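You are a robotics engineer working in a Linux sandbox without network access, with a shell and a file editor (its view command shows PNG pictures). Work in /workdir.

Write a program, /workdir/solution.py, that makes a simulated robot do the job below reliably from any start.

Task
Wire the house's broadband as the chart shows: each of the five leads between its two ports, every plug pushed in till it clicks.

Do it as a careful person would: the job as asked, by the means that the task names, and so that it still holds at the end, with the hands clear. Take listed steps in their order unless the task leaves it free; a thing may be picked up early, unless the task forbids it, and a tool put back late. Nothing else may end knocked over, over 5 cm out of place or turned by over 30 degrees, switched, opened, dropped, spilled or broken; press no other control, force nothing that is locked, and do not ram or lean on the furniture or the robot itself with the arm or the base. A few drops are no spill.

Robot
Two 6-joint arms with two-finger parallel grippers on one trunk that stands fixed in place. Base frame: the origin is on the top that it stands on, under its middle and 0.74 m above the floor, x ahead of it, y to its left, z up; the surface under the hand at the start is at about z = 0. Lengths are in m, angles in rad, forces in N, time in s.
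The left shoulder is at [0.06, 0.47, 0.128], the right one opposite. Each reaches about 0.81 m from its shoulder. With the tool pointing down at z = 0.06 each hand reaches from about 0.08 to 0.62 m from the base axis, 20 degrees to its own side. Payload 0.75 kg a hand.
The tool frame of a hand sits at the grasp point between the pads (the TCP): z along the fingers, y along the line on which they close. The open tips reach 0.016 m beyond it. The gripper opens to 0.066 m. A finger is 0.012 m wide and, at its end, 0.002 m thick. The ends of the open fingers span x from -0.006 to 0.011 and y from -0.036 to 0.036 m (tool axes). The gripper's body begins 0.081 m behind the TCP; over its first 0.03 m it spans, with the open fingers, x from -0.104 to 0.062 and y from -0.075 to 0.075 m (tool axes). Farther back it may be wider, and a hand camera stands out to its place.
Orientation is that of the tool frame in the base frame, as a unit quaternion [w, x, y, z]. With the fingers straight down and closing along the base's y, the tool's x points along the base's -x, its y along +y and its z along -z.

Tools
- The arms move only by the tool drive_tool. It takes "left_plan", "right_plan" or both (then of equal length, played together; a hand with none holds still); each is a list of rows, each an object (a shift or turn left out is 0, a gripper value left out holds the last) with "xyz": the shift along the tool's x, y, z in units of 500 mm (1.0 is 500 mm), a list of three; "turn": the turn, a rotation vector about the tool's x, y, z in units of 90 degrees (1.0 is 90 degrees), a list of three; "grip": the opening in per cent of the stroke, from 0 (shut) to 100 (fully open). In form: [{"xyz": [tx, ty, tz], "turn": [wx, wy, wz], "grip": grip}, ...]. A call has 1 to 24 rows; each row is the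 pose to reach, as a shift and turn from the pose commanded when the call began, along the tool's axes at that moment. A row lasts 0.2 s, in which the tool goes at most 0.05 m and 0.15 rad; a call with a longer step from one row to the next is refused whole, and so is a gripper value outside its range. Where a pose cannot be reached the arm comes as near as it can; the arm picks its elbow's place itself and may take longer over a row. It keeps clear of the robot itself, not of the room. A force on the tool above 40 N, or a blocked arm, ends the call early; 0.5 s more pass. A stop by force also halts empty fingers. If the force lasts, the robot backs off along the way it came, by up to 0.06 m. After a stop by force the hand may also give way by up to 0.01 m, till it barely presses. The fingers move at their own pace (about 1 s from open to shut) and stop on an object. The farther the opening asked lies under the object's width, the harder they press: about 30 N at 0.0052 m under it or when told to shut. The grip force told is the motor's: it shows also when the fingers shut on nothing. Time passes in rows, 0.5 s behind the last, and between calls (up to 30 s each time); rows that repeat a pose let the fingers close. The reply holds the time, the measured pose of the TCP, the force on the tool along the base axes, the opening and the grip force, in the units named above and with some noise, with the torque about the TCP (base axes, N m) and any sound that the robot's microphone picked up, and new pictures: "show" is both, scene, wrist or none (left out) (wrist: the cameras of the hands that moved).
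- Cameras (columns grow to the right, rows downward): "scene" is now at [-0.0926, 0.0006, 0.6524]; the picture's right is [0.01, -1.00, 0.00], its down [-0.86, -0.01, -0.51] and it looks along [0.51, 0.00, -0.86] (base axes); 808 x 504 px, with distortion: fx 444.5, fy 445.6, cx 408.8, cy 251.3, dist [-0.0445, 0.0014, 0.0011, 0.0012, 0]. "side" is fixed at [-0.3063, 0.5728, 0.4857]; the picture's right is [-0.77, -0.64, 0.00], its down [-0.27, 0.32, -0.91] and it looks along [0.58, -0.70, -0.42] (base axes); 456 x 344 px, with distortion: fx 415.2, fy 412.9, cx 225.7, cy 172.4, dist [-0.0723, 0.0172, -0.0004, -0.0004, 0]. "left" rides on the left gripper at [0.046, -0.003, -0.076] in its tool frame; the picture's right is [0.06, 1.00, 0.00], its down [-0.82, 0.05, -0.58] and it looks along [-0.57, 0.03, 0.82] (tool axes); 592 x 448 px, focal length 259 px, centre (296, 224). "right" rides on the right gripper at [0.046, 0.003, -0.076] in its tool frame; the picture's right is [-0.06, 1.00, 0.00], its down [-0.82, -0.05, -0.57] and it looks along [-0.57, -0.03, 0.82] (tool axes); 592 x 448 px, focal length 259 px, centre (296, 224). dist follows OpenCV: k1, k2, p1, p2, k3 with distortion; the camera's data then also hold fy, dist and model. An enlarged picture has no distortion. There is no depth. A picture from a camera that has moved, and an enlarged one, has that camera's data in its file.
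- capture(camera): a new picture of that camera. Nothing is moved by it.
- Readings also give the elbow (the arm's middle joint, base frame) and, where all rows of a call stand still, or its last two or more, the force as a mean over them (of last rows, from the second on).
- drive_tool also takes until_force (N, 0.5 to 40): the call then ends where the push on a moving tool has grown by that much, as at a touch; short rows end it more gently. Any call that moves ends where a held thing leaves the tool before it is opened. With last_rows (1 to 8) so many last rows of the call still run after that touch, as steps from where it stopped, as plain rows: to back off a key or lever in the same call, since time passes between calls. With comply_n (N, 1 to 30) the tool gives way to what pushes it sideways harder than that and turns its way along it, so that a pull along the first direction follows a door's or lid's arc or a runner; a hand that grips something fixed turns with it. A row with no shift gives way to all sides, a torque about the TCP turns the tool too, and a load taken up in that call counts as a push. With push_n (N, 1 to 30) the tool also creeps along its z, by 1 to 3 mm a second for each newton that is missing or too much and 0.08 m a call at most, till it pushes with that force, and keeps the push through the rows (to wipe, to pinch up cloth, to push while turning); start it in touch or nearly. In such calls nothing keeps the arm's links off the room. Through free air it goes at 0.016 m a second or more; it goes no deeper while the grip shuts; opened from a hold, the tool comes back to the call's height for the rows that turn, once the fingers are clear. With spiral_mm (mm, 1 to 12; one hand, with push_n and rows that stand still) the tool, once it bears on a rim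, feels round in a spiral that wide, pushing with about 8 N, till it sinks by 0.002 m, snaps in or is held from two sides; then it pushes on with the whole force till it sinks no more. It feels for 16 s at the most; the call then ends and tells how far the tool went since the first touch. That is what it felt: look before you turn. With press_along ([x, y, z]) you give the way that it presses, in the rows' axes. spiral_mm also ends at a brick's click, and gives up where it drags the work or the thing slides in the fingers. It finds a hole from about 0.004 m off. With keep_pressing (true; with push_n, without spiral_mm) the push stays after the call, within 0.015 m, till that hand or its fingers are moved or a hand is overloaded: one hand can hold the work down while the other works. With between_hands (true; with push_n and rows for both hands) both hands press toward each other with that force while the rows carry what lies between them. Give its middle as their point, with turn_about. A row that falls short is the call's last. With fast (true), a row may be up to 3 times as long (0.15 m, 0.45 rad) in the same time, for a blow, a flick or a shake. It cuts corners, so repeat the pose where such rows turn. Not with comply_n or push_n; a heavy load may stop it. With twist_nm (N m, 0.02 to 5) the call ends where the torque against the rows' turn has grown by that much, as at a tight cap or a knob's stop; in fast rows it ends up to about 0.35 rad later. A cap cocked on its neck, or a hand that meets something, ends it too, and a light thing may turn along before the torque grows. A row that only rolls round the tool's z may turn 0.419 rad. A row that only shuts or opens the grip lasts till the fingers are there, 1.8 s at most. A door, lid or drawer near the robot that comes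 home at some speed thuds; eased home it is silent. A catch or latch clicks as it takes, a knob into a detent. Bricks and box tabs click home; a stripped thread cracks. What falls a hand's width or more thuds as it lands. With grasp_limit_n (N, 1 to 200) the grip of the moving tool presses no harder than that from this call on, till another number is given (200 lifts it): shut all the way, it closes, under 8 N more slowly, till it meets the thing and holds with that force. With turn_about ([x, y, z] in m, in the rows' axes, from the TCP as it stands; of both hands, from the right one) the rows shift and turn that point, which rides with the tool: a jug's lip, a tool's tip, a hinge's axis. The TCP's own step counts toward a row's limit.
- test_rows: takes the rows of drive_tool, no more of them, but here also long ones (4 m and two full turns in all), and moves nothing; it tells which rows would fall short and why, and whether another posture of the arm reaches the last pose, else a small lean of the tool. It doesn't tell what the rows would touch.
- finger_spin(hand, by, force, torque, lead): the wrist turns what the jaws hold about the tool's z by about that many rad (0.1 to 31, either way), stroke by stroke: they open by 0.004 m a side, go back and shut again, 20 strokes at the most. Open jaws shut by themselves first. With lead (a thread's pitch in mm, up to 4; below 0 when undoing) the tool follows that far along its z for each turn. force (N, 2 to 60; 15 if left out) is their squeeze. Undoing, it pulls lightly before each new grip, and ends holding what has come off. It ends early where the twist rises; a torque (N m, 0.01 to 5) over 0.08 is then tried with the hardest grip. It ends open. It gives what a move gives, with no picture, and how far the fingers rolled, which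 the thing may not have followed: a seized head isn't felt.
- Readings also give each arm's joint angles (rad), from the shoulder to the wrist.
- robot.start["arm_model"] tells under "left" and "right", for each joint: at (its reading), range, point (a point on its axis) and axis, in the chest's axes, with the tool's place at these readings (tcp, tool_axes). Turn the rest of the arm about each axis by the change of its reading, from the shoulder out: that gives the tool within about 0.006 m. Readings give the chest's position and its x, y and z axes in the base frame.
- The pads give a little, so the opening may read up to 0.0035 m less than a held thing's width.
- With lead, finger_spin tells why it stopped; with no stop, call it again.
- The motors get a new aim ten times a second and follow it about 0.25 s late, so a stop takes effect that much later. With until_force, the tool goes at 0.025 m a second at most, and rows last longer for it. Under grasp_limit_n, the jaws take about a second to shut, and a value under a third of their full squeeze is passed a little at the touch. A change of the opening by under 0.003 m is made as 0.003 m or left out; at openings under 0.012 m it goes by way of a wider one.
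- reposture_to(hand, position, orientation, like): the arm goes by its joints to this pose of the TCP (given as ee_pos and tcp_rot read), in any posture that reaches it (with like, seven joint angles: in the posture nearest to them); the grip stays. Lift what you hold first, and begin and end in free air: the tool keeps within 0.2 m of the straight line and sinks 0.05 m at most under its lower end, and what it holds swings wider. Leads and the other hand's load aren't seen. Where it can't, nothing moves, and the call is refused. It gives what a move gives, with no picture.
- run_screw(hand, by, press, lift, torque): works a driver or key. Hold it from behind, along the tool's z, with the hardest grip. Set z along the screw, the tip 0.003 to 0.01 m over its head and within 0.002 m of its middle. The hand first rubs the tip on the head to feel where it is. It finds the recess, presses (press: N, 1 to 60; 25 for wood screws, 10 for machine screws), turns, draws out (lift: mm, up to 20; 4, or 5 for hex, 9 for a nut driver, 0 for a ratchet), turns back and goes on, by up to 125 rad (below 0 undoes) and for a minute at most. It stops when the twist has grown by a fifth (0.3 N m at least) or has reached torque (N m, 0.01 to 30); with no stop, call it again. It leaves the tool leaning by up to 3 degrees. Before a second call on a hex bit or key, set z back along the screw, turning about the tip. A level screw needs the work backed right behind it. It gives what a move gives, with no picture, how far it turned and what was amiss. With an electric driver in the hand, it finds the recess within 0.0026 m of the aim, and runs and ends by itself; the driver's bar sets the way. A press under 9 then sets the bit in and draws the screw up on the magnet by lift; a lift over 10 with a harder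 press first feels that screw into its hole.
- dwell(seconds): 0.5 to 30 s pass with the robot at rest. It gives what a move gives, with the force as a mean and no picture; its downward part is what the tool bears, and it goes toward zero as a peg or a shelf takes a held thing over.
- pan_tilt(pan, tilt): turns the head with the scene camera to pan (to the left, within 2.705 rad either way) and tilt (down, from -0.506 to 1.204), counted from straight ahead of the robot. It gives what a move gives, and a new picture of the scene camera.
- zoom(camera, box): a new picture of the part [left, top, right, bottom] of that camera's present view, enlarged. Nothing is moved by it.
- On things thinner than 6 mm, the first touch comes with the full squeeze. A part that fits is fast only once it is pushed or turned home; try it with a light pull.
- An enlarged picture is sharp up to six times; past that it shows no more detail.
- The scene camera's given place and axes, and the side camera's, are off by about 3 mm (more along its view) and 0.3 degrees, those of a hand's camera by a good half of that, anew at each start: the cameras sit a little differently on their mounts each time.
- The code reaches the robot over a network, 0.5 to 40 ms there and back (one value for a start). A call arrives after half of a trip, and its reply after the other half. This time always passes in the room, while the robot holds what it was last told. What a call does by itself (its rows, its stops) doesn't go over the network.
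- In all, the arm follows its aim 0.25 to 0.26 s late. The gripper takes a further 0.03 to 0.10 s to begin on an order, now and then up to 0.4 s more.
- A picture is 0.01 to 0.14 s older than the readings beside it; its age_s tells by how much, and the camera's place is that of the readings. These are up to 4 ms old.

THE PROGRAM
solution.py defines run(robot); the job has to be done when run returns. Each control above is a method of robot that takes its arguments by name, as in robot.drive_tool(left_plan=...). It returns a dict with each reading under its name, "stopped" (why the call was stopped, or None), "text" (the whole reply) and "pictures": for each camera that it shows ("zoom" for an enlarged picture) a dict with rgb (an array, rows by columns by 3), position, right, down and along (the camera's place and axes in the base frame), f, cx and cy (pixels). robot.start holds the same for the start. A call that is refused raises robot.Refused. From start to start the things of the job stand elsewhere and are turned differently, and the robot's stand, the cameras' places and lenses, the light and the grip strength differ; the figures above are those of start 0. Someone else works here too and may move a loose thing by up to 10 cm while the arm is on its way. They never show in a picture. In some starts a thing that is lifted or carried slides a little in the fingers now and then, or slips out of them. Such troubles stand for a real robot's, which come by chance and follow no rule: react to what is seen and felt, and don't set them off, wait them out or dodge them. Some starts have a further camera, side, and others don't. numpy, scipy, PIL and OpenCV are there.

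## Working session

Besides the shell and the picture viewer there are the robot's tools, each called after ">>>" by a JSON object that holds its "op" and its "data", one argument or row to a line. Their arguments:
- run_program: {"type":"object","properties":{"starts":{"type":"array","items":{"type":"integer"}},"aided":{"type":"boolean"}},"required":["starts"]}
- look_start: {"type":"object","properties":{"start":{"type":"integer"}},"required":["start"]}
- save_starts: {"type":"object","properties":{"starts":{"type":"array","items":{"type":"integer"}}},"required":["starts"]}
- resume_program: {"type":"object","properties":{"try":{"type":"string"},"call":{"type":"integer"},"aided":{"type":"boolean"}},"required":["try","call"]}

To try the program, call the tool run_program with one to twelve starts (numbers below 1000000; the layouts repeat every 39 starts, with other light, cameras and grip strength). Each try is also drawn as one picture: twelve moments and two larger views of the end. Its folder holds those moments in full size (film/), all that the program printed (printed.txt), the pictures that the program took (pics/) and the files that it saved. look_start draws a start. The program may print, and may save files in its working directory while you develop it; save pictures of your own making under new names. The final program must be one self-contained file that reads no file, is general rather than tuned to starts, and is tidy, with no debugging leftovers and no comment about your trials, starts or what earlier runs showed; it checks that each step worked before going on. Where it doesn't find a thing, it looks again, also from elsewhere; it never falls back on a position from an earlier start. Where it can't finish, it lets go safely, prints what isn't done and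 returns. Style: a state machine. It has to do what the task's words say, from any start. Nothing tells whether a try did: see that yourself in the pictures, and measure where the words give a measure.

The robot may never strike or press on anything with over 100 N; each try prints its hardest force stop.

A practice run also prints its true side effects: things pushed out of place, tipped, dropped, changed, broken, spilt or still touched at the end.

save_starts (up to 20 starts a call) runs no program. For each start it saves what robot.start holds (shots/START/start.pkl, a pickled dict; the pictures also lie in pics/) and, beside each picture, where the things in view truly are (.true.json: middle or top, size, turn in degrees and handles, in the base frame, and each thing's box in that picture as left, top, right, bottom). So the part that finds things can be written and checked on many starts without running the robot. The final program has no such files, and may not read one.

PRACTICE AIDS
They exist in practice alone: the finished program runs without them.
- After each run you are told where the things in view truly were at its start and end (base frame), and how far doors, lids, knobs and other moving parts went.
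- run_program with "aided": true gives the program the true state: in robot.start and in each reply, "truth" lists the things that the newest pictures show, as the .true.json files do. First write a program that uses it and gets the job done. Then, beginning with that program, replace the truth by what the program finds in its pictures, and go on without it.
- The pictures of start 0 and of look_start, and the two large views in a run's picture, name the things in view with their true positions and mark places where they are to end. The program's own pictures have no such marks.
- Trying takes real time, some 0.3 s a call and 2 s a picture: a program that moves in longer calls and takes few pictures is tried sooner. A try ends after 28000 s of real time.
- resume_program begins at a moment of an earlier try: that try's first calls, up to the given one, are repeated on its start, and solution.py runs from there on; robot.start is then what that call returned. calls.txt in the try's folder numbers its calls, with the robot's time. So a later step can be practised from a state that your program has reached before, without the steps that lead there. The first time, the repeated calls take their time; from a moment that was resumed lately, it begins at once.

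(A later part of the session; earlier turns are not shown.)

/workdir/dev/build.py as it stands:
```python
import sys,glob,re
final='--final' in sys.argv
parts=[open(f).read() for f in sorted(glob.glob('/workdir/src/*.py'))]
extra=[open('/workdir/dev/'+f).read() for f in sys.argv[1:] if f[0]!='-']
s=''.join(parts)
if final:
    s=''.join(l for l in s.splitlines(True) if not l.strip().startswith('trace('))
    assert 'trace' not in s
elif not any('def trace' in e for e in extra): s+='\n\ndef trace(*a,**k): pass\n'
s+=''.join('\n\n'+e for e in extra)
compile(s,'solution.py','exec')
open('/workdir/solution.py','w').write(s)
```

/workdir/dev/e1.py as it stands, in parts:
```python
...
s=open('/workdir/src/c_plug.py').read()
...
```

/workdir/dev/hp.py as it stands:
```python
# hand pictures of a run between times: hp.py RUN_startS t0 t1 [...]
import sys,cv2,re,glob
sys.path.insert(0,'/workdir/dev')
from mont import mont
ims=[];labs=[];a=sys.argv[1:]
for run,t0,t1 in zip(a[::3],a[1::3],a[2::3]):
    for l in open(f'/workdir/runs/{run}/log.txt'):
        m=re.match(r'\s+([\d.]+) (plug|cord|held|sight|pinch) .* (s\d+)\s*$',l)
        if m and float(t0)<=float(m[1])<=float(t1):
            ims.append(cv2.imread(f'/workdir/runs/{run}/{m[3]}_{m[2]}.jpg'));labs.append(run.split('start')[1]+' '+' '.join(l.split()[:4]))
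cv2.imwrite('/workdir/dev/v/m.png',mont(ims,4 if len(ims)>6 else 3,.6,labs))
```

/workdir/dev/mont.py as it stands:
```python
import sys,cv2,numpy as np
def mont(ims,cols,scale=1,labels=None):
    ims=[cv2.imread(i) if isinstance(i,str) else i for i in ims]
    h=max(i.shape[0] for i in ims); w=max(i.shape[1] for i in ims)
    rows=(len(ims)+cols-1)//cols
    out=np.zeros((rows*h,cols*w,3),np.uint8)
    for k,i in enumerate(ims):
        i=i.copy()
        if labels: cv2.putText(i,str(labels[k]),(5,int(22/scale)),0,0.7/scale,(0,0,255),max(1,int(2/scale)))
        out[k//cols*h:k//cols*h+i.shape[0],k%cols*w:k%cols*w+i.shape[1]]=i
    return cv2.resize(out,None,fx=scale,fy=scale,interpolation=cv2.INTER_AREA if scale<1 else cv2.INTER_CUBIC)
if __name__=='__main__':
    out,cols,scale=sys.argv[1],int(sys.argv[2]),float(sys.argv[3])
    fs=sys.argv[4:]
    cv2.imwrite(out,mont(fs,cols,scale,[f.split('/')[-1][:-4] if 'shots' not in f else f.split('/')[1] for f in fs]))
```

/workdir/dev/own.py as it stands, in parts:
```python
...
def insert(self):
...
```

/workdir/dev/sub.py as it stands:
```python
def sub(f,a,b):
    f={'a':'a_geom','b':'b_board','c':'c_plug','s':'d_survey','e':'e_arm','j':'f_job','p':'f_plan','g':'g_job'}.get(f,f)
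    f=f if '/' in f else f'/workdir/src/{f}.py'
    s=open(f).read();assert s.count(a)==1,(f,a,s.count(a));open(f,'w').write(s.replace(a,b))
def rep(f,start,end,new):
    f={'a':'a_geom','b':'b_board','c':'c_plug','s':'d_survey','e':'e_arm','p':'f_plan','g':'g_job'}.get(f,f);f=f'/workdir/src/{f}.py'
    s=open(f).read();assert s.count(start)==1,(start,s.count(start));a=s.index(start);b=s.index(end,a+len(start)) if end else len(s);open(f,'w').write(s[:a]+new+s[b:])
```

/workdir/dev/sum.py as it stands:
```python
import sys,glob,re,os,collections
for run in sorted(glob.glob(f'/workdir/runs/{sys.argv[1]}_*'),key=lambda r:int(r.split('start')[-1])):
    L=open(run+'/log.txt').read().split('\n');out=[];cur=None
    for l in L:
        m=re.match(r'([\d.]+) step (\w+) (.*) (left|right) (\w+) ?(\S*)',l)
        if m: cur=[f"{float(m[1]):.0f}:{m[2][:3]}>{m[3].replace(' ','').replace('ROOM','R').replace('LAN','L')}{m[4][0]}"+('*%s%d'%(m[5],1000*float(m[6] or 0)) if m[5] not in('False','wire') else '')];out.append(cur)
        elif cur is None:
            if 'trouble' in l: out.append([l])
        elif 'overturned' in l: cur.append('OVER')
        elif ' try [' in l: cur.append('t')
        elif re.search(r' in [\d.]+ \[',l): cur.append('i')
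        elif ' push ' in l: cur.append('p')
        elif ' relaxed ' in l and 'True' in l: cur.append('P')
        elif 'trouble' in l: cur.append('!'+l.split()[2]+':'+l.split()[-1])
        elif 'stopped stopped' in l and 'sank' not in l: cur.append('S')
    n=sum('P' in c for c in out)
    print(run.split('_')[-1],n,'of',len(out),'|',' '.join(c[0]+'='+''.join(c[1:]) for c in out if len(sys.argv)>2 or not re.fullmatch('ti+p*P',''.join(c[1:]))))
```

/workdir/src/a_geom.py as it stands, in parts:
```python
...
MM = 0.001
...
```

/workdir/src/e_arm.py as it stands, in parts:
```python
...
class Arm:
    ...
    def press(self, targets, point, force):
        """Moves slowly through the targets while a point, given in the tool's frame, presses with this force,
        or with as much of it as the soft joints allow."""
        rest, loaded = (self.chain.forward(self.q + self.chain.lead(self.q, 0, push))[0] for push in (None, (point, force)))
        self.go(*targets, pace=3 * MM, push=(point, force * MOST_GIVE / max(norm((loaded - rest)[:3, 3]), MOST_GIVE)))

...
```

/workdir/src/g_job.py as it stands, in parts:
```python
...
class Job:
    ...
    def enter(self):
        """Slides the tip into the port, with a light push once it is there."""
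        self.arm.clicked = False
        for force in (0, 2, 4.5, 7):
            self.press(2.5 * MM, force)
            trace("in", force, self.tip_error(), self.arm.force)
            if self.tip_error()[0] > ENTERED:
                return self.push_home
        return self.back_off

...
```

>>> {"op": "run_program", "data": {
  "starts": [22,100,139,79,41,43,44,45,48,49,50,51]
}}

```text
start 22: the program ran to its end; ended at 841 s after 508 calls; force stops 0; side effects: none; picture: runs/064_start22/film.png
truly, at the start (base frame, m): grey lead middle [0.19, 0.191, 0.003]; grey plug middle [0.312, 0.233, 0.006], turned -87.0 degrees; grey plug middle [0.315, 0.161, 0.006], turned -87.0 degrees; blue lead middle [0.177, -0.288, 0.006]; blue plug middle [0.289, -0.225, 0.006], turned -82.0 degrees; blue plug middle [0.302, -0.296, 0.006], turned -81.0 degrees; green lead middle [0.188, 0.001, 0.003]; green plug middle [0.306, 0.055, 0.006], turned -82.0 degrees; green plug middle [0.316, -0.017, 0.006], turned -82.0 degrees; yellow lead middle [0.099, -0.222, 0.004]; yellow plug middle [0.225, -0.245, 0.007], turned -118.0 degrees; yellow plug middle [0.195, -0.311, 0.006], turned -117.0 degrees; red lead middle [0.159, -0.157, 0.004]; red plug middle [0.272, -0.094, 0.006], turned -77.0 degrees; red plug middle [0.289, -0.163, 0.006], turned -76.0 degrees; wiring chart middle [0.591, -0.126, 0.173], turned -92.0 degrees
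truly, at the end (base frame, m): grey lead middle [0.254, 0.082, 0.029]; grey plug middle [0.373, 0.135, 0.054], turned -90.0 degrees; grey plug middle [0.374, 0.034, 0.054], turned -90.0 degrees; blue lead middle [0.259, -0.167, 0.028]; blue plug middle [0.374, -0.08, 0.054], turned -89.0 degrees; blue plug middle [0.374, -0.212, 0.054], turned -90.0 degrees; green lead middle [0.265, -0.134, 0.033]; green plug middle [0.374, -0.012, 0.054], turned -90.0 degrees; green plug middle [0.374, -0.254, 0.054], turned -90.0 degrees; yellow lead middle [0.259, -0.205, 0.028]; yellow plug middle [0.374, -0.114, 0.054], turned -90.0 degrees; yellow plug middle [0.374, -0.296, 0.054], turned -90.0 degrees; red lead middle [0.274, -0.189, 0.038]; red plug middle [0.374, -0.046, 0.054], turned -89.0 degrees; red plug middle [0.374, -0.338, 0.054], turned -91.0 degrees
descend: the fingers did not get down beside the lead
grasp: the fingers did not close on the lead alone
descend: the fingers did not get down beside the lead
grasp: the fingers did not close on the lead alone

start 100: the program ran to its end; ended at 628 s after 384 calls; force stops 0; side effects: none; picture: runs/064_start100/film.png
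truly, at the start (base frame, m): grey lead middle [0.189, 0.192, 0.003]; grey plug middle [0.312, 0.233, 0.006], turned -87.0 degrees; grey plug middle [0.315, 0.162, 0.006], turned -87.0 degrees; blue lead middle [0.177, -0.288, 0.006]; blue plug middle [0.29, -0.225, 0.006], turned -82.0 degrees; blue plug middle [0.303, -0.296, 0.006], turned -81.0 degrees; green lead middle [0.188, 0.001, 0.003]; green plug middle [0.306, 0.055, 0.006], turned -82.0 degrees; green plug middle [0.316, -0.017, 0.006], turned -82.0 degrees; yellow lead middle [0.099, -0.222, 0.004]; yellow plug middle [0.225, -0.245, 0.007], turned -118.0 degrees; yellow plug middle [0.195, -0.311, 0.006], turned -117.0 degrees; red lead middle [0.16, -0.157, 0.004]; red plug middle [0.272, -0.094, 0.006], turned -77.0 degrees; red plug middle [0.289, -0.163, 0.006], turned -76.0 degrees; wiring chart middle [0.591, -0.126, 0.173], turned -92.0 degrees
truly, at the end (base frame, m): grey lead middle [0.254, 0.082, 0.029]; grey plug middle [0.373, 0.135, 0.054], turned -90.0 degrees; grey plug middle [0.374, 0.034, 0.054], turned -90.0 degrees; blue lead middle [0.257, -0.151, 0.028]; blue plug middle [0.374, -0.08, 0.054], turned -90.0 degrees; blue plug middle [0.374, -0.212, 0.054], turned -90.0 degrees; green lead middle [0.265, -0.133, 0.032]; green plug middle [0.374, -0.012, 0.054], turned -89.0 degrees; green plug middle [0.374, -0.254, 0.054], turned -91.0 degrees; yellow lead middle [0.259, -0.208, 0.027]; yellow plug middle [0.374, -0.114, 0.054], turned -90.0 degrees; yellow plug middle [0.374, -0.296, 0.054], turned -91.0 degrees; red lead middle [0.274, -0.191, 0.038]; red plug middle [0.374, -0.046, 0.054], turned -89.0 degrees; red plug middle [0.375, -0.338, 0.054], turned -90.0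 degrees

start 139: the program ran to its end; ended at 701 s after 425 calls; force stops 0; side effects: none; picture: runs/064_start139/film.png
truly, at the start (base frame, m): grey lead middle [0.19, 0.191, 0.003]; grey plug middle [0.312, 0.233, 0.006], turned -87.0 degrees; grey plug middle [0.315, 0.161, 0.006], turned -87.0 degrees; blue lead middle [0.177, -0.288, 0.006]; blue plug middle [0.289, -0.225, 0.006], turned -82.0 degrees; blue plug middle [0.302, -0.296, 0.006], turned -81.0 degrees; green lead middle [0.188, 0.001, 0.003]; green plug middle [0.306, 0.055, 0.006], turned -82.0 degrees; green plug middle [0.316, -0.017, 0.006], turned -82.0 degrees; yellow lead middle [0.099, -0.222, 0.004]; yellow plug middle [0.225, -0.245, 0.007], turned -118.0 degrees; yellow plug middle [0.195, -0.311, 0.006], turned -117.0 degrees; red lead middle [0.159, -0.157, 0.004]; red plug middle [0.272, -0.094, 0.006], turned -77.0 degrees; red plug middle [0.289, -0.163, 0.006], turned -76.0 degrees; wiring chart middle [0.591, -0.126, 0.173], turned -92.0 degrees
truly, at the end (base frame, m): grey lead middle [0.254, 0.082, 0.029]; grey plug middle [0.374, 0.135, 0.054], turned -90.0 degrees; grey plug middle [0.374, 0.034, 0.054], turned -90.0 degrees; blue lead middle [0.264, -0.181, 0.033]; blue plug middle [0.374, -0.08, 0.054], turned -89.0 degrees; blue plug middle [0.374, -0.212, 0.054], turned -90.0 degrees; green lead middle [0.264, -0.133, 0.037]; green plug middle [0.374, -0.012, 0.054], turned -90.0 degrees; green plug middle [0.374, -0.254, 0.054], turned -91.0 degrees; yellow lead middle [0.259, -0.201, 0.029]; yellow plug middle [0.374, -0.114, 0.054], turned -89.0 degrees; yellow plug middle [0.374, -0.296, 0.054], turned -91.0 degrees; red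 lead middle [0.273, -0.189, 0.036]; red plug middle [0.374, -0.046, 0.054], turned -90.0 degrees; red plug middle [0.374, -0.338, 0.054], turned -92.0 degrees

start 79: the program ran to its end; ended at 691 s after 410 calls; force stops 0; side effects: none; picture: runs/064_start79/film.png
truly, at the start (base frame, m): grey lead middle [0.323, 0.365, 0.003]; grey plug middle [0.447, 0.401, 0.006], turned -90.0 degrees; grey plug middle [0.447, 0.329, 0.006], turned -90.0 degrees; blue lead middle [0.186, 0.013, 0.004]; blue plug middle [0.312, 0.053, 0.006], turned -85.0 degrees; blue plug middle [0.308, -0.012, 0.007], turned -86.0 degrees; green lead middle [0.265, 0.124, 0.003]; green plug middle [0.366, 0.205, 0.006], turned -67.0 degrees; green plug middle [0.393, 0.138, 0.006], turned -67.0 degrees; yellow lead middle [0.201, -0.24, 0.003]; yellow plug middle [0.3, -0.157, 0.006], turned -66.0 degrees; yellow plug middle [0.329, -0.222, 0.006], turned -66.0 degrees; red lead middle [0.292, -0.036, 0.003]; red plug middle [0.393, 0.045, 0.006], turned -67.0 degrees; red plug middle [0.421, -0.022, 0.006], turned -67.0 degrees; wiring chart middle [0.696, 0.065, 0.173], turned -90.0 degrees
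truly, at the end (base frame, m): grey lead middle [0.353, 0.233, 0.029]; grey plug middle [0.473, 0.285, 0.054], turned -90.0 degrees; grey plug middle [0.474, 0.184, 0.054], turned -90.0 degrees; blue lead middle [0.356, -0.001, 0.025]; blue plug middle [0.474, 0.07, 0.054], turned -88.0 degrees; blue plug middle [0.474, -0.062, 0.054], turned -90.0 degrees; green lead middle [0.364, 0.017, 0.034]; green plug middle [0.473, 0.138, 0.054], turned -90.0 degrees; green plug middle [0.474, -0.104, 0.054], turned -90.0 degrees; yellow lead middle [0.358, -0.055, 0.029]; yellow plug middle [0.474, 0.036, 0.054], turned -89.0 degrees; yellow plug middle [0.474, -0.146, 0.054], turned -90.0 degrees; red lead middle [0.375, -0.041, 0.033]; red plug middle [0.474, 0.104, 0.054], turned -89.0 degrees; red plug middle [0.474, -0.188, 0.054], turned -91.0 degrees
lift: the plug does not show in the fingers as it should
descend: the fingers did not get down beside the lead

start 41: the program ran to its end; ended at 616 s after 385 calls; force stops 0; side effects: none; picture: runs/064_start41/film.png
truly, at the start (base frame, m): grey lead middle [0.308, 0.237, 0.003]; grey plug middle [0.437, 0.244, 0.006], turned -103.0 degrees; grey plug middle [0.421, 0.173, 0.006], turned -103.0 degrees; blue lead middle [0.162, -0.053, 0.003]; blue plug middle [0.292, -0.046, 0.006], turned -103.0 degrees; blue plug middle [0.274, -0.116, 0.007], turned -103.0 degrees; green lead middle [0.274, 0.093, 0.003]; green plug middle [0.403, 0.106, 0.006], turned -100.0 degrees; green plug middle [0.39, 0.035, 0.006], turned -101.0 degrees; yellow lead middle [0.299, -0.355, 0.003]; yellow plug middle [0.425, -0.326, 0.006], turned -93.0 degrees; yellow plug middle [0.421, -0.398,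 0.006], turned -93.0 degrees; red lead middle [0.308, -0.126, 0.003]; red plug middle [0.436, -0.104, 0.006], turned -96.0 degrees; red plug middle [0.428, -0.176, 0.006], turned -96.0 degrees; wiring chart middle [0.697, -0.05, 0.173], turned -90.0 degrees
truly, at the end (base frame, m): grey lead middle [0.354, 0.133, 0.029]; grey plug middle [0.474, 0.185, 0.054], turned -90.0 degrees; grey plug middle [0.474, 0.084, 0.054], turned -90.0 degrees; blue lead middle [0.359, -0.089, 0.023]; blue plug middle [0.474, -0.03, 0.054], turned -90.0 degrees; blue plug middle [0.474, -0.162, 0.054], turned -89.0 degrees; green lead middle [0.364, -0.083, 0.033]; green plug middle [0.473, 0.038, 0.054], turned -90.0 degrees; green plug middle [0.474, -0.204, 0.054], turned -90.0 degrees; yellow lead middle [0.358, -0.156, 0.028]; yellow plug middle [0.474, -0.064, 0.054], turned -89.0 degrees; yellow plug middle [0.474, -0.246, 0.054], turned -90.0 degrees; red lead middle [0.377, -0.141, 0.029]; red plug middle [0.474, 0.004, 0.054], turned -89.0 degrees; red plug middle [0.474, -0.288, 0.054], turned -90.0 degrees
back_off: the plug did not go into ROOM 1

start 43: the program ran to its end; ended at 591 s after 355 calls; force stops 0; side effects: none; picture: runs/064_start43/film.png
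truly, at the start (base frame, m): grey lead middle [0.159, 0.253, 0.003]; grey plug middle [0.289, 0.26, 0.006], turned -103.0 degrees; grey plug middle [0.272, 0.19, 0.006], turned -103.0 degrees; blue lead middle [0.134, -0.035, 0.003]; blue plug middle [0.262, -0.052, 0.006], turned -114.0 degrees; blue plug middle [0.233, -0.118, 0.006], turned -114.0 degrees; green lead middle [0.228, 0.096, 0.003]; green plug middle [0.353, 0.13, 0.006], turned -91.0 degrees; green plug middle [0.352, 0.058, 0.006], turned -91.0 degrees; yellow lead middle [0.251, -0.263, 0.003]; yellow plug middle [0.356, -0.187, 0.006], turned -70.0 degrees; yellow plug middle [0.381, -0.254, 0.006], turned -70.0 degrees; red lead middle [0.234, -0.09, 0.005]; red plug middle [0.324, 0.0, 0.006], turned -61.0 degrees; red plug middle [0.359, -0.063, 0.006], turned -61.0 degrees; wiring chart middle [0.636, -0.092, 0.173], turned -90.0 degrees
truly, at the end (base frame, m): grey lead middle [0.304, 0.132, 0.029]; grey plug middle [0.424, 0.185, 0.054], turned -90.0 degrees; grey plug middle [0.424, 0.084, 0.054], turned -90.0 degrees; blue lead middle [0.308, -0.075, 0.031]; blue plug middle [0.424, -0.03, 0.054], turned -90.0 degrees; blue plug middle [0.424, -0.162, 0.054], turned -91.0 degrees; green lead middle [0.315, -0.083, 0.033]; green plug middle [0.424, 0.038, 0.054], turned -91.0 degrees; green plug middle [0.424, -0.204, 0.054], turned -91.0 degrees; yellow lead middle [0.309, -0.165, 0.03]; yellow plug middle [0.424, -0.064, 0.054], turned -89.0 degrees; yellow plug middle [0.424, -0.246, 0.054], turned -90.0 degrees; red lead middle [0.323, -0.14, 0.033]; red plug middle [0.424, 0.004, 0.054], turned -89.0 degrees; red plug middle [0.424, -0.288, 0.054], turned -91.0 degrees

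start 44: the program ran to its end; ended at 569 s after 342 calls; force stops 0; side effects: none; picture: runs/064_start44/film.png
truly, at the start (base frame, m): grey lead middle [0.17, 0.203, 0.004]; grey plug middle [0.295, 0.216, 0.006], turned -100.0 degrees; grey plug middle [0.29, 0.144, 0.006], turned -101.0 degrees; blue lead middle [0.183, -0.092, 0.003]; blue plug middle [0.314, -0.094, 0.006], turned -106.0 degrees; blue plug middle [0.29, -0.162, 0.006], turned -105.0 degrees; green lead middle [0.167, 0.158, 0.003]; green plug middle [0.294, 0.183, 0.006], turned -94.0 degrees; green plug middle [0.288, 0.111, 0.006], turned -94.0 degrees; yellow lead middle [0.079, -0.219, 0.003]; yellow plug middle [0.193, -0.158, 0.006], turned -78.0 degrees; yellow plug middle [0.208, -0.228, 0.006], turned -78.0 degrees; red lead middle [0.169, -0.051, 0.005]; red plug middle [0.273, 0.02, 0.006], turned -75.0 degrees; red plug middle [0.3, -0.043, 0.007], turned -71.0 degrees; wiring chart middle [0.595, -0.034, 0.173], turned -90.0 degrees
truly, at the end (base frame, m): grey lead middle [0.254, 0.183, 0.028]; grey plug middle [0.374, 0.235, 0.054], turned -90.0 degrees; grey plug middle [0.374, 0.134, 0.054], turned -90.0 degrees; blue lead middle [0.255, -0.046, 0.026]; blue plug middle [0.373, 0.02, 0.054], turned -89.0 degrees; blue plug middle [0.375, -0.112, 0.054], turned -90.0 degrees; green lead middle [0.265, -0.034, 0.034]; green plug middle [0.374, 0.088, 0.054], turned -90.0 degrees; green plug middle [0.375, -0.154, 0.054], turned -90.0 degrees; yellow lead middle [0.258, -0.105, 0.03]; yellow plug middle [0.374, -0.014, 0.054], turned -89.0 degrees; yellow plug middle [0.374, -0.196, 0.054], turned -91.0 degrees; red lead middle [0.274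, -0.092, 0.033]; red plug middle [0.374, 0.054, 0.054], turned -89.0 degrees; red plug middle [0.374, -0.237, 0.054], turned -92.0 degrees

start 45: the program ran to its end; ended at 586 s after 348 calls; force stops 0; side effects: none; picture: runs/064_start45/film.png
truly, at the start (base frame, m): grey lead middle [0.308, 0.316, 0.003]; grey plug middle [0.438, 0.311, 0.006], turned -108.0 degrees; grey plug middle [0.415, 0.243, 0.006], turned -108.0 degrees; blue lead middle [0.182, -0.04, 0.003]; blue plug middle [0.309, -0.012, 0.006], turned -91.0 degrees; blue plug middle [0.304, -0.083, 0.006], turned -94.0 degrees; green lead middle [0.273, 0.157, 0.003]; green plug middle [0.403, 0.2, 0.006], turned -81.0 degrees; green plug middle [0.39, 0.13, 0.006], turned -83.0 degrees; yellow lead middle [0.19, -0.246, 0.003]; yellow plug middle [0.314, -0.209, 0.006], turned -89.0 degrees; yellow plug middle [0.315, -0.281, 0.006], turned -89.0 degrees; red lead middle [0.242, 0.041, 0.003]; red plug middle [0.346, 0.07, 0.006], turned -100.0 degrees; red plug middle [0.383, -0.001, 0.006], turned -99.0 degrees; wiring chart middle [0.7, -0.005, 0.173], turned -90.0 degrees
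truly, at the end (base frame, m): grey lead middle [0.354, 0.182, 0.028]; grey plug middle [0.474, 0.235, 0.054], turned -90.0 degrees; grey plug middle [0.474, 0.134, 0.054], turned -90.0 degrees; blue lead middle [0.359, -0.03, 0.032]; blue plug middle [0.473, 0.02, 0.054], turned -89.0 degrees; blue plug middle [0.474, -0.112, 0.054], turned -91.0 degrees; green lead middle [0.366, -0.034, 0.03]; green plug middle [0.474, 0.088, 0.054], turned -90.0 degrees; green plug middle [0.474, -0.154, 0.054], turned -90.0 degrees; yellow lead middle [0.36, -0.097, 0.029]; yellow plug middle [0.474, -0.014, 0.054], turned -90.0 degrees; yellow plug middle [0.475, -0.196, 0.054], turned -90.0 degrees; red lead middle [0.375, -0.093, 0.031]; red plug middle [0.473, 0.054, 0.054], turned -88.0 degrees; red plug middle [0.475, -0.238, 0.054], turned -90.0 degrees

start 48: the program ran to its end; ended at 741 s after 436 calls; force stops 0; side effects: none; picture: runs/064_start48/film.png
truly, at the start (base frame, m): grey lead middle [0.093, 0.225, 0.004]; grey plug middle [0.229, 0.224, 0.006], turned -107.0 degrees; grey plug middle [0.193, 0.147, 0.007], turned -108.0 degrees; blue lead middle [0.134, -0.092, 0.003]; blue plug middle [0.262, -0.077, 0.006], turned -99.0 degrees; blue plug middle [0.25, -0.148, 0.006], turned -99.0 degrees; green lead middle [0.2, 0.165, 0.003]; green plug middle [0.324, 0.203, 0.006], turned -89.0 degrees; green plug middle [0.325, 0.131, 0.006], turned -89.0 degrees; yellow lead middle [0.229, -0.283, 0.003]; yellow plug middle [0.356, -0.308, 0.006], turned -117.0 degrees; yellow plug middle [0.323, -0.372, 0.006], turned -117.0 degrees; red lead middle [0.213, 0.019, 0.003]; red plug middle [0.321, 0.09, 0.006], turned -73.0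 degrees; red plug middle [0.343, 0.021, 0.006], turned -73.0 degrees; wiring chart middle [0.599, -0.007, 0.173], turned -90.0 degrees
truly, at the end (base frame, m): grey lead middle [0.254, 0.183, 0.028]; grey plug middle [0.374, 0.235, 0.054], turned -90.0 degrees; grey plug middle [0.374, 0.134, 0.054], turned -90.0 degrees; blue lead middle [0.255, -0.046, 0.027]; blue plug middle [0.374, 0.02, 0.054], turned -90.0 degrees; blue plug middle [0.374, -0.112, 0.054], turned -90.0 degrees; green lead middle [0.265, -0.032, 0.034]; green plug middle [0.374, 0.088, 0.054], turned -90.0 degrees; green plug middle [0.374, -0.154, 0.054], turned -90.0 degrees; yellow lead middle [0.258, -0.105, 0.029]; yellow plug middle [0.374, -0.014, 0.054], turned -90.0 degrees; yellow plug middle [0.375, -0.196, 0.054], turned -90.0 degrees; red lead middle [0.277, -0.091, 0.028]; red plug middle [0.374, 0.054, 0.054], turned -90.0 degrees; red plug middle [0.374, -0.237, 0.054], turned -91.0 degrees
descend: the fingers did not get down beside the lead

start 49: the program ran to its end; ended at 609 s after 357 calls; force stops 0; side effects: none; picture: runs/064_start49/film.png
truly, at the start (base frame, m): grey lead middle [0.185, 0.287, 0.003]; grey plug middle [0.313, 0.27, 0.006], turned -114.0 degrees; grey plug middle [0.284, 0.204, 0.006], turned -114.0 degrees; blue lead middle [0.174, -0.037, 0.004]; blue plug middle [0.3, 0.003, 0.006], turned -89.0 degrees; blue plug middle [0.297, -0.071, 0.006], turned -87.0 degrees; green lead middle [0.235, 0.108, 0.003]; green plug middle [0.349, 0.168, 0.006], turned -78.0 degrees; green plug middle [0.364, 0.098, 0.006], turned -78.0 degrees; yellow lead middle [0.196, -0.26, 0.003]; yellow plug middle [0.324,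 -0.242, 0.006], turned -98.0 degrees; yellow plug middle [0.314, -0.313, 0.006], turned -98.0 degrees; red lead middle [0.241, -0.018, 0.003]; red plug middle [0.358, 0.029, 0.006], turned -88.0 degrees; red plug middle [0.373, -0.042, 0.006], turned -85.0 degrees; wiring chart middle [0.634, -0.025, 0.173], turned -90.0 degrees
truly, at the end (base frame, m): grey lead middle [0.304, 0.184, 0.028]; grey plug middle [0.424, 0.235, 0.054], turned -91.0 degrees; grey plug middle [0.424, 0.134, 0.054], turned -90.0 degrees; blue lead middle [0.306, -0.049, 0.026]; blue plug middle [0.424, 0.02, 0.054], turned -89.0 degrees; blue plug middle [0.424, -0.112, 0.054], turned -90.0 degrees; green lead middle [0.315, -0.033, 0.034]; green plug middle [0.424, 0.088, 0.054], turned -91.0 degrees; green plug middle [0.425, -0.154, 0.054], turned -90.0 degrees; yellow lead middle [0.308, -0.106, 0.03]; yellow plug middle [0.424, -0.014, 0.054], turned -89.0 degrees; yellow plug middle [0.424, -0.196, 0.054], turned -90.0 degrees; red lead middle [0.325, -0.092, 0.034]; red plug middle [0.424, 0.054, 0.054], turned -89.0 degrees; red plug middle [0.424, -0.238, 0.054], turned -91.0 degrees

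start 50: the program ran to its end; ended at 791 s after 472 calls; force stops 0; side effects: none; picture: runs/064_start50/film.png
truly, at the start (base frame, m): grey lead middle [0.224, 0.264, 0.003]; grey plug middle [0.353, 0.25, 0.006], turned -113.0 degrees; grey plug middle [0.325, 0.183, 0.006], turned -113.0 degrees; blue lead middle [0.159, -0.085, 0.004]; blue plug middle [0.286, -0.059, 0.007], turned -95.0 degrees; blue plug middle [0.28, -0.132, 0.006], turned -95.0 degrees; green lead middle [0.295, 0.113, 0.003]; green plug middle [0.424, 0.103, 0.006], turned -111.0 degrees; green plug middle [0.399, 0.036, 0.006], turned -111.0 degrees; yellow lead middle [0.301, -0.192, 0.003]; yellow plug middle [0.427, -0.167, 0.006], turned -95.0 degrees; yellow plug middle [0.421, -0.239, 0.006], turned -95.0 degrees; red lead middle [0.279, -0.059, 0.006]; red plug middle [0.377, -0.029, 0.006], turned -62.0 degrees; red plug middle [0.411, -0.093, 0.006], turned -62.0 degrees; wiring chart middle [0.684, -0.105, 0.173], turned -89.0 degrees
truly, at the end (base frame, m): grey lead middle [0.354, 0.134, 0.029]; grey plug middle [0.473, 0.186, 0.054], turned -92.0 degrees; grey plug middle [0.474, 0.084, 0.054], turned -90.0 degrees; blue lead middle [0.355, -0.101, 0.025]; blue plug middle [0.473, -0.03, 0.054], turned -89.0 degrees; blue plug middle [0.473, -0.162, 0.054], turned -90.0 degrees; green lead middle [0.365, -0.082, 0.032]; green plug middle [0.474, 0.038, 0.054], turned -89.0 degrees; green plug middle [0.474, -0.204, 0.054], turned -91.0 degrees; yellow lead middle [0.358, -0.152, 0.03]; yellow plug middle [0.474, -0.064, 0.054], turned -90.0 degrees; yellow plug middle [0.474, -0.246, 0.054], turned -90.0 degrees; red lead middle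 [0.381, -0.133, 0.032]; red plug middle [0.474, 0.004, 0.054], turned -89.0 degrees; red plug middle [0.473, -0.287, 0.054], turned -92.0 degrees
descend: the fingers did not get down beside the lead

start 51: the program ran to its end; ended at 632 s after 363 calls; force stops 0; side effects: none; picture: runs/064_start51/film.png
truly, at the start (base frame, m): grey lead middle [0.26, 0.418, 0.003]; grey plug middle [0.383, 0.377, 0.006], turned -124.0 degrees; grey plug middle [0.342, 0.318, 0.006], turned -124.0 degrees; blue lead middle [0.261, -0.029, 0.003]; blue plug middle [0.39, -0.023, 0.006], turned -104.0 degrees; blue plug middle [0.373, -0.093, 0.006], turned -104.0 degrees; green lead middle [0.313, 0.21, 0.003]; green plug middle [0.438, 0.241, 0.006], turned -92.0 degrees; green plug middle [0.436, 0.17, 0.006], turned -92.0 degrees; yellow lead middle [0.243, -0.204, 0.003]; yellow plug middle [0.371, -0.222, 0.006], turned -114.0 degrees; yellow plug middle [0.341, -0.287, 0.006], turned -114.0 degrees; red lead middle [0.277, 0.09, 0.003]; red plug middle [0.404, 0.119, 0.006], turned -93.0 degrees; red plug middle [0.4, 0.047, 0.006], turned -93.0 degrees; wiring chart middle [0.684, 0.067, 0.173], turned -89.0 degrees
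truly, at the end (base frame, m): grey lead middle [0.354, 0.232, 0.029]; grey plug middle [0.474, 0.285, 0.054], turned -90.0 degrees; grey plug middle [0.474, 0.184, 0.054], turned -90.0 degrees; blue lead middle [0.355, 0.005, 0.026]; blue plug middle [0.473, 0.07, 0.054], turned -90.0 degrees; blue plug middle [0.474, -0.062, 0.054], turned -90.0 degrees; green lead middle [0.364, 0.017, 0.034]; green plug middle [0.474, 0.138, 0.054], turned -90.0 degrees; green plug middle [0.474, -0.104, 0.054], turned -91.0 degrees; yellow lead middle [0.357, -0.056, 0.029]; yellow plug middle [0.473, 0.036, 0.054], turned -88.0 degrees; yellow plug middle [0.474, -0.146, 0.054], turned -90.0 degrees; red lead middle [0.374, -0.042, 0.033]; red plug middle [0.474, 0.104, 0.054], turned -88.0 degrees; red plug middle [0.474, -0.187, 0.054], turned -92.0 degrees
```

```bash
cd /workdir && python3 dev/sum.py 064 | cut -c1-700; grep -h pinch runs/064*/log.txt | cut -c1-140; python3 - <<'E'
import sys,glob,cv2
sys.path.insert(0,'dev')
from mont import mont
fs=sorted(glob.glob('runs/064*/*pinch.jpg'))[::2][:15]
cv2.imwrite('dev/v/m.png',mont([cv2.imread(f) for f in fs],5,.5,[f[9:] for f in fs]))
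E
```

```text
start22 10 of 20 | 129:yel>L4r*layhook65= 219:yel>L4r=!descend:lead 244:yel>L4r*draw145=!grasp:alone 278:yel>L4r=!descend:lead 304:yel>L4r*draw135=!grasp:alone 335:yel>L4r*draw135= 368:yel>L4r*draw85= 445:red>R4r*draw45= 475:red>R4r=OVER 518:red>L2r*draw55=
start41 10 of 11 | 28:blu>R1r=tiiiitiiiitiiiitiiii!back_off:1 409:gre>R2r=tiiiitiiippP
start43 10 of 11 | 286:yel>R3r*draw115= 470:gre>WANl=tiiiitiiippP 530:gre>LINEl=tiiiitiiiippP
start44 10 of 11 | 416:gre>R2l*lay0=
start45 10 of 11 | 219:yel>L4r=tiiiitiiippP 334:gre>R2l*lay0=
start48 10 of 16 | 27:blu>L3l=!descend:lead 256:blu>L3l*draw55= 333:blu>R1r*lay45= 420:yel>L4r*lay30= 552:gre>R2l*lay85= 596:gre>L1l=OVER
start49 10 of 12 | 175:red>L2r*draw65= 205:red>L2r*lay0= 242:red>L2r=ttiiipppP
start50 10 of 17 | 177:red>L2r*draw55= 209:red>L2r=tiiiitiiiitiiippP 282:gre>R2l*lay0= 521:yel>R3r=!descend:lead 551:yel>R3r*draw55= 629:yel>L4r*draw85= 661:yel>L4r*lay45= 697:yel>L4r*lay30=
start51 10 of 11 | 183:blu>R1r=tiiiitiiippP 245:yel>L4r=tiiiitiiiipppppP 378:gre>R2l*lay0=
start79 10 of 14 | 130:red>R4r=ttiiiipP 186:red>L2r*draw45= 217:red>L2l=tiiiitiiippP 386:gre>R2r=!lift:should 430:gre>R2r=!descend:lead 461:gre>R2l*lay30=
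start100 10 of 12 | 28:blu>L3r=tiiiitiiiipppP 143:yel>L4r*layhook65= 475:red>L2r*draw75= 569:red>R4r=tiiiitiiippP
start139 10 of 14 | 125:yel>L4r*layhook0= 158:yel>L4r*layhook105= 249:yel>L4r*lay45= 339:red>R4r*draw45= 575:gre>WANl=tiiiitiiiippppP 647:gre>LINEl=tiiiitiiipP
   162.1 pinch yellow {'grey': 0.0, 'blue': 0.0, 'green': 0.0, 'yellow': 1.2, 'red': 0.0} s028
   494.1 pinch red {'grey': 0.0, 'blue': 0.0, 'green': 0.0, 'yellow': 0.0, 'red': 1.2} s080
   175.6 pinch yellow {'grey': 0.0, 'blue': 0.0, 'green': 0.0, 'yellow': 1.2, 'red': 0.0} s027
   266.4 pinch yellow {'grey': 0.0, 'blue': 0.0, 'green': 0.0, 'yellow': 1.2, 'red': 0.0} s039
   357.4 pinch red {'grey': 0.0, 'blue': 0.0, 'green': 0.0, 'yellow': 0.0, 'red': 1.2} s051
   146.5 pinch yellow {'grey': 0.0, 'blue': 0.0, 'green': 0.0, 'yellow': 1.2, 'red': 0.0} s024
   352.5 pinch yellow {'grey': 0.0, 'blue': 0.0, 'green': 0.0, 'yellow': 1.2, 'red': 0.0} s048
   386.3 pinch yellow {'grey': 0.0, 'blue': 0.0, 'green': 0.0, 'yellow': 1.2, 'red': 0.0} s052
   462.6 pinch red {'grey': 0.0, 'blue': 0.0, 'green': 0.0, 'yellow': 0.0, 'red': 1.2} s064
   536.3 pinch red {'grey': 0.0, 'blue': 0.0, 'green': 0.0, 'yellow': 0.0, 'red': 1.2} s074
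   304.1 pinch yellow {'grey': 0.0, 'blue': 0.0, 'green': 0.0, 'yellow': 1.18, 'red': 0.0} s048
   274.7 pinch blue {'grey': 0.0, 'blue': 1.2, 'green': 0.0, 'yellow': 0.0, 'red': 0.0} s043
   351.4 pinch blue {'grey': 0.0, 'blue': 1.2, 'green': 0.0, 'yellow': 0.0, 'red': 0.0} s055
   438.7 pinch yellow {'grey': 0.0, 'blue': 0.0, 'green': 0.0, 'yellow': 1.2, 'red': 0.0} s067
   573.4 pinch green {'grey': 0.0, 'blue': 0.0, 'green': 1.2, 'yellow': 0.0, 'red': 0.0} s087
   193.9 pinch red {'grey': 0.0, 'blue': 0.0, 'green': 0.0, 'yellow': 0.0, 'red': 1.2} s032
   198.3 pinch red {'grey': 0.0, 'blue': 0.0, 'green': 0.0, 'yellow': 0.0, 'red': 1.2} s032
   569.1 pinch yellow {'grey': 0.0, 'blue': 0.0, 'green': 0.0, 'yellow': 1.2, 'red': 0.0} s090
   649.3 pinch yellow {'grey': 0.0, 'blue': 0.0, 'green': 0.0, 'yellow': 1.2, 'red': 0.0} s102
   679.4 pinch yellow {'grey': 0.0, 'blue': 0.0, 'green': 0.0, 'yellow': 1.2, 'red': 0.0} s106
   716.2 pinch yellow {'grey': 0.0, 'blue': 0.0, 'green': 0.0, 'yellow': 1.2, 'red': 0.0} s110
   205.4 pinch red {'grey': 0.0, 'blue': 0.0, 'green': 0.0, 'yellow': 0.0, 'red': 1.2} s036
   482.6 pinch green {'grey': 0.0, 'blue': 0.0, 'green': 1.2, 'yellow': 0.0, 'red': 0.0} s075
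```

View /workdir/dev/v/m.png

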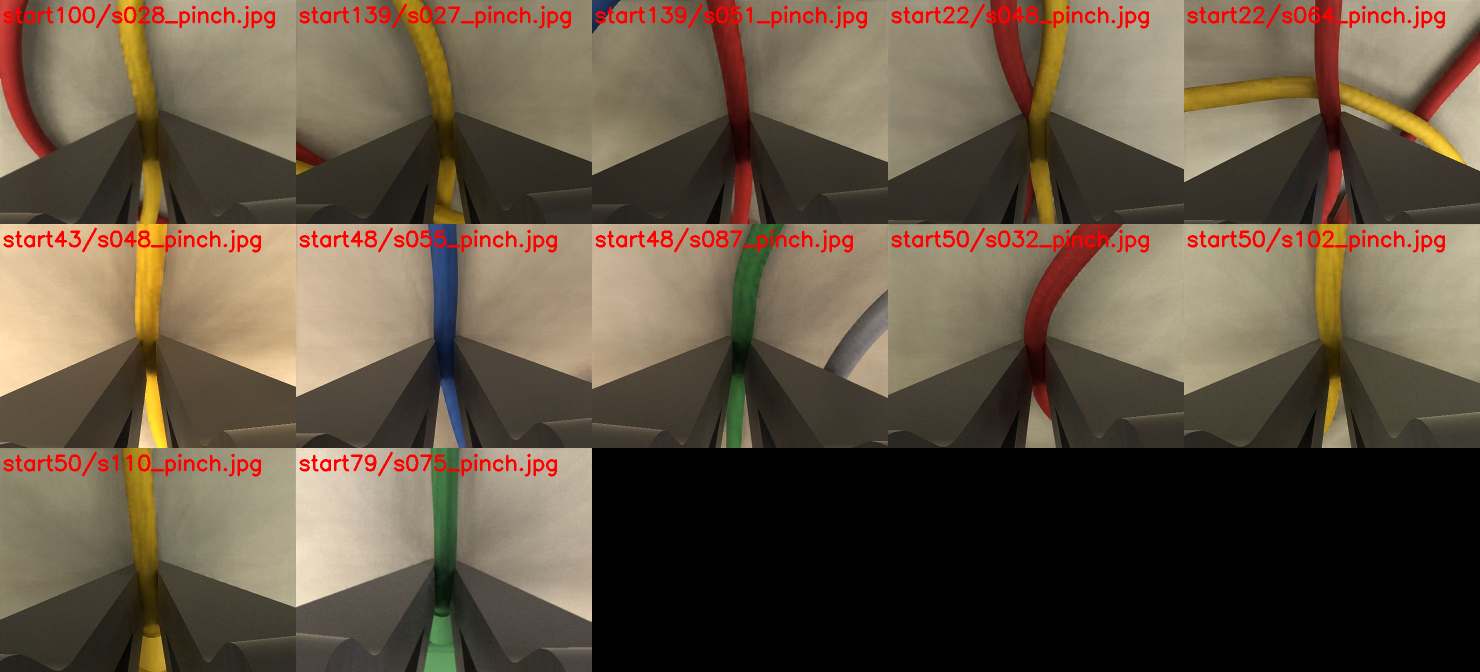

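```bash
cd /workdir && cat > dev/en.py <<'E'
import sys,glob,re,numpy as np
np.set_printoptions(precision=2,suppress=True,linewidth=200)
rows=[]
V=lambda s:np.array(s.split(),float)
for r in sys.argv[1:]:
  for f in sorted(glob.glob(f'/workdir/runs/{r}_start*/log.txt')):
    cur=None
    for l in open(f):
        m=re.match(r'[\d.]+ step (\w+) (.*) (left|right) (\w+)',l)
        if m: key=m[2]+m[3][0]
        b=re.findall(r'\[(.*?)\]',l);w=l.split()
        if len(w)<2: continue
        if w[1]=='sight': si=(int(w[2]),float(w[3]),V(b[0])[:3],V(b[1]),w[-1])
        if w[1]=='held': he=V(b[0])
        if w[1]=='try': cur=dict(run=f.split('/')[3],t=w[0],key=key,tr=V(b[0]),ins=[],fs=[],si=si,he=he)
        if w[1]=='in':
            if not cur['ins']: rows.append(cur)
            cur['ins'].append(V(b[0]));cur['fs'].append(V(b[1]))
for c in rows: c['ok']=c['ins'][-1][0]>4.5
if __name__=='__main__':
  for c in rows:
    if not c['ok']: print(c['run'],c['t'],c['key'],'n',c['si'][0],c['si'][1],'corr',c['si'][2],'try',c['tr'][:3],'in0',c['ins'][0][:3],'last',c['ins'][-1][:3],'pitch',c['he'][4],c['si'][4])
  for ok in (True,False):
    X=np.array([np.r_[c['ins'][0][:3],c['tr'][:3],c['si'][2],c['si'][0]] for c in rows if c['ok']==ok]);print(ok,len(X),X.mean(0),X.std(0))
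  print([ (n,sum(len(c['ins'])==n and c['ok'] for c in rows)) for n in (1,2,3,4)])
E
python3 dev/en.py 056 064
```

```text
056_start21 146.3 ROOM 4r n 31 1.0 corr [0.5 0.1 0.4] try [-3.9 -0.1 -1.3] in0 [ 1.9 -0.8 -0.3] last [ 4.5 -0.  -0.3] pitch 1.9 s023
056_start46 250.2 LAN 2l n 34 1.0 corr [-0.4 -0.1 -0.3] try [-3.7  1.2 -0.3] in0 [ 1.1 -0.9 -0.1] last [ 1.  -0.8 -0.1] pitch -2.1 s039
056_start46 628.1 WANl n 38 1.0 corr [-0.5 -0.  -0.4] try [-4.3 -1.  -1. ] in0 [ 1.3  0.1 -0.7] last [ 3.4 -0.1 -0.5] pitch 0.3 s096
064_start100 55.5 LAN 3r n 31 1.0 corr [ 0.4 -0.3  0.5] try [-3.4  1.7 -0.8] in0 [1.2 1.8 2.3] last [ 1.9  1.5 -0. ] pitch 0.8 s012
064_start100 596.1 ROOM 4r n 38 1.0 corr [ 0.5 -0.4  0.5] try [-3.9 -0.6 -0.6] in0 [0.1 2.7 0.7] last [ 0.2  3.1 -0.5] pitch 2.6 s096
064_start139 604.0 WANl n 30 1.0 corr [-0.4 -0.  -0.2] try [-3.1 -0.3 -0.6] in0 [ 1.   0.8 -0.5] last [3.4 0.3 0.1] pitch -0.5 s091
064_start139 672.8 LINEl n 28 1.0 corr [-0.3 -0.1 -0.2] try [-3.3 -0.7  0.8] in0 [ 1.  -0.4 -0.7] last [ 0.9 -0.4 -0.7] pitch -0.9 s103
064_start41 56.3 ROOM 1r n 33 1.0 corr [0.8 0.3 1. ] try [-3.9 -0.8 -0.9] in0 [-1.8  0.2 -0.5] last [-1.3  0.   0.4] pitch 4.0 s012
064_start41 67.2 ROOM 1r n 32 1.0 corr [0.2 0.5 0.5] try [-3.6  0.9 -0.9] in0 [-0.3  0.5 -0.1] last [ 3.2 -0.5  1.3] pitch 3.7 s016
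064_start41 77.7 ROOM 1r n 30 1.0 corr [0.3 0.4 0.4] try [-3.3 -0.4 -0.5] in0 [ 0.1  0.6 -0.4] last [-0.   0.3 -0.3] pitch 3.6 s020
064_start41 88.3 ROOM 1r n 27 1.0 corr [0.1 0.5 0.2] try [-4.  -0.5 -0.4] in0 [ 0.   0.5 -2.5] last [ 0.3  0.6 -1.4] pitch 3.5 s024
064_start41 437.9 ROOM 2r n 38 1.0 corr [0.7 0.6 0.5] try [-3.9  0.5 -0.4] in0 [ 0.2 -0.8  0.1] last [ 1.4 -2.7 -0.4] pitch 0.4 s080
064_start43 496.7 WANl n 18 0.643 corr [-0.4  0.  -0.2] try [-3.3 -1.   0. ] in0 [ 0.4  1.5 -1.6] last [ 0.4  0.6 -1.5] pitch -3.7 s080
064_start43 556.8 LINEl n 32 1.0 corr [-0.1 -0.8 -0. ] try [-3.2  0.3  1.6] in0 [ 0.8 -0.4 -1. ] last [ 0.8 -0.1 -1. ] pitch 0.9 s092
064_start45 245.3 LAN 4r n 29 1.0 corr [0.6 0.1 0.3] try [-1.6  0.3  0.6] in0 [1.3 2.6 0.4] last [1.3 2.6 0.2] pitch 0.5 s044
064_start50 237.4 LAN 2r n 37 1.0 corr [0.7 0.2 0.2] try [-3.8  0.7 -0.1] in0 [ 1.9 -0.3  1.5] last [ 3.5  0.6 -0.7] pitch -4.1 s040
064_start50 248.2 LAN 2r n 35 1.0 corr [ 0.2  0.2 -0. ] try [-2.5  0.9  0.1] in0 [2.  1.6 3.2] last [2.3 1.4 1.7] pitch -4.0 s044
064_start51 211.3 ROOM 1r n 31 1.0 corr [-0.  -0.   0.1] try [-3.1  1.3 -0.2] in0 [ 1.   0.4 -0.3] last [ 3.7  0.8 -0.3] pitch -2.0 s036
064_start51 276.2 LAN 4r n 25 1.0 corr [-0.7  0.  -0.4] try [-3.1  0.8 -0.4] in0 [ 0.  -0.3 -0.8] last [ 3.5  1.  -0.5] pitch -2.2 s049
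064_start79 245.1 LAN 2l n 27 1.0 corr [-0.2 -0.1 -0.1] try [-3.6 -1.5  0.3] in0 [ 0.7 -0.8 -0.9] last [ 1.4 -1.2 -0.7] pitch -0.0 s044
064_start79 256.7 LAN 2l n 32 1.0 corr [-0.   0.2 -0. ] try [-3.  -0.8  1. ] in0 [ 1.5 -0.   0.3] last [ 4.5  0.2 -0.1] pitch -0.4 s048
True 196 [ 1.21  0.02  0.02 -3.24  0.18  0.02  0.1  -0.05  0.05 31.62] [0.53 0.75 0.7  0.55 0.71 0.55 0.33 0.31 0.21 4.23]
False 21 [ 0.73  0.41 -0.09 -3.4   0.04 -0.19  0.1   0.06  0.13 31.24] [0.87 1.06 1.22 0.58 0.87 0.71 0.44 0.32 0.36 4.71]
[(1, 0), (2, np.int64(6)), (3, np.int64(149)), (4, np.int64(41))]
```

```bash
cd /workdir/dev && python3 - <<'E'
from sub import *
sub('g','''        for force in (0, 2, 4.5, 7):
            self.press(2.5 * MM, force)
''','''        for force, wiggle in ((0, 0), (2, 0), (4.5, 0), (7, 0), (6, 1.5 * MM), (8, 2.5 * MM)):
            self.press(2.5 * MM, force, wiggle)
''')
sub('/workdir/dev/en.py','(1,2,3,4)','(1,2,3,4,5,6)')
E
cd .. && python3 dev/build.py tr.py; python3 dev/hp.py 064_start79 386 450 064_start50 521 545 064_start48 27 50;  awk '$1>=386 && $1<=460' runs/064_start79/log.txt | grep -E "down|held|width|trouble"|cut -c1-140; awk '$1>=521 && $1<=550' runs/064_start50/log.txt | grep -E "down|held|width|trouble"|cut -c1-140;awk '$1>=27 && $1<=50' runs/064_start48/log.txt | grep -E "down|held|width|trouble"|cut -c1-140
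```

```text
   404.4 down [-0.4 0.3 -0.6 0.0 0.0 0.0] [-3.  -8.9  1.5] 
   407.5 down [-0.6 0.7 0.5 0.0 0.0 0.0] [ 3.3 13.1 -3.3] 
   408.5 width 0.0129 
   411.4 held True 0.664 [-0.5 -0.2 -1.2 0.2 -6.4 -0.2] s068
411.4 trouble lift the plug does not show in the fingers as it should 
413.6 state lay_down 
   448.5 down [-0.3 1.2 -0.3 0.0 0.0 0.0] [-1.9 -9.6  0.2] 
   450.2 down [-8.5 1.2 9.9 0.0 0.0 0.0] [-4.1  2.2 16.4] 
450.2 trouble descend the fingers did not get down beside the lead 
   537.4 down [-0.0 1.1 0.8 0.0 0.0 0.0] [-3.1 -1.6  1.6] 
   541.0 down [2.5 3.0 6.4 0.0 0.0 0.0] [ 1.1  1.6 15.4] 
541.0 trouble descend the fingers did not get down beside the lead 
   46.3 down [-0.8 2.6 -6.5 0.0 0.0 0.0] [-0.3 -0.3 -0.9] 
46.3 trouble descend the fingers did not get down beside the lead 
```

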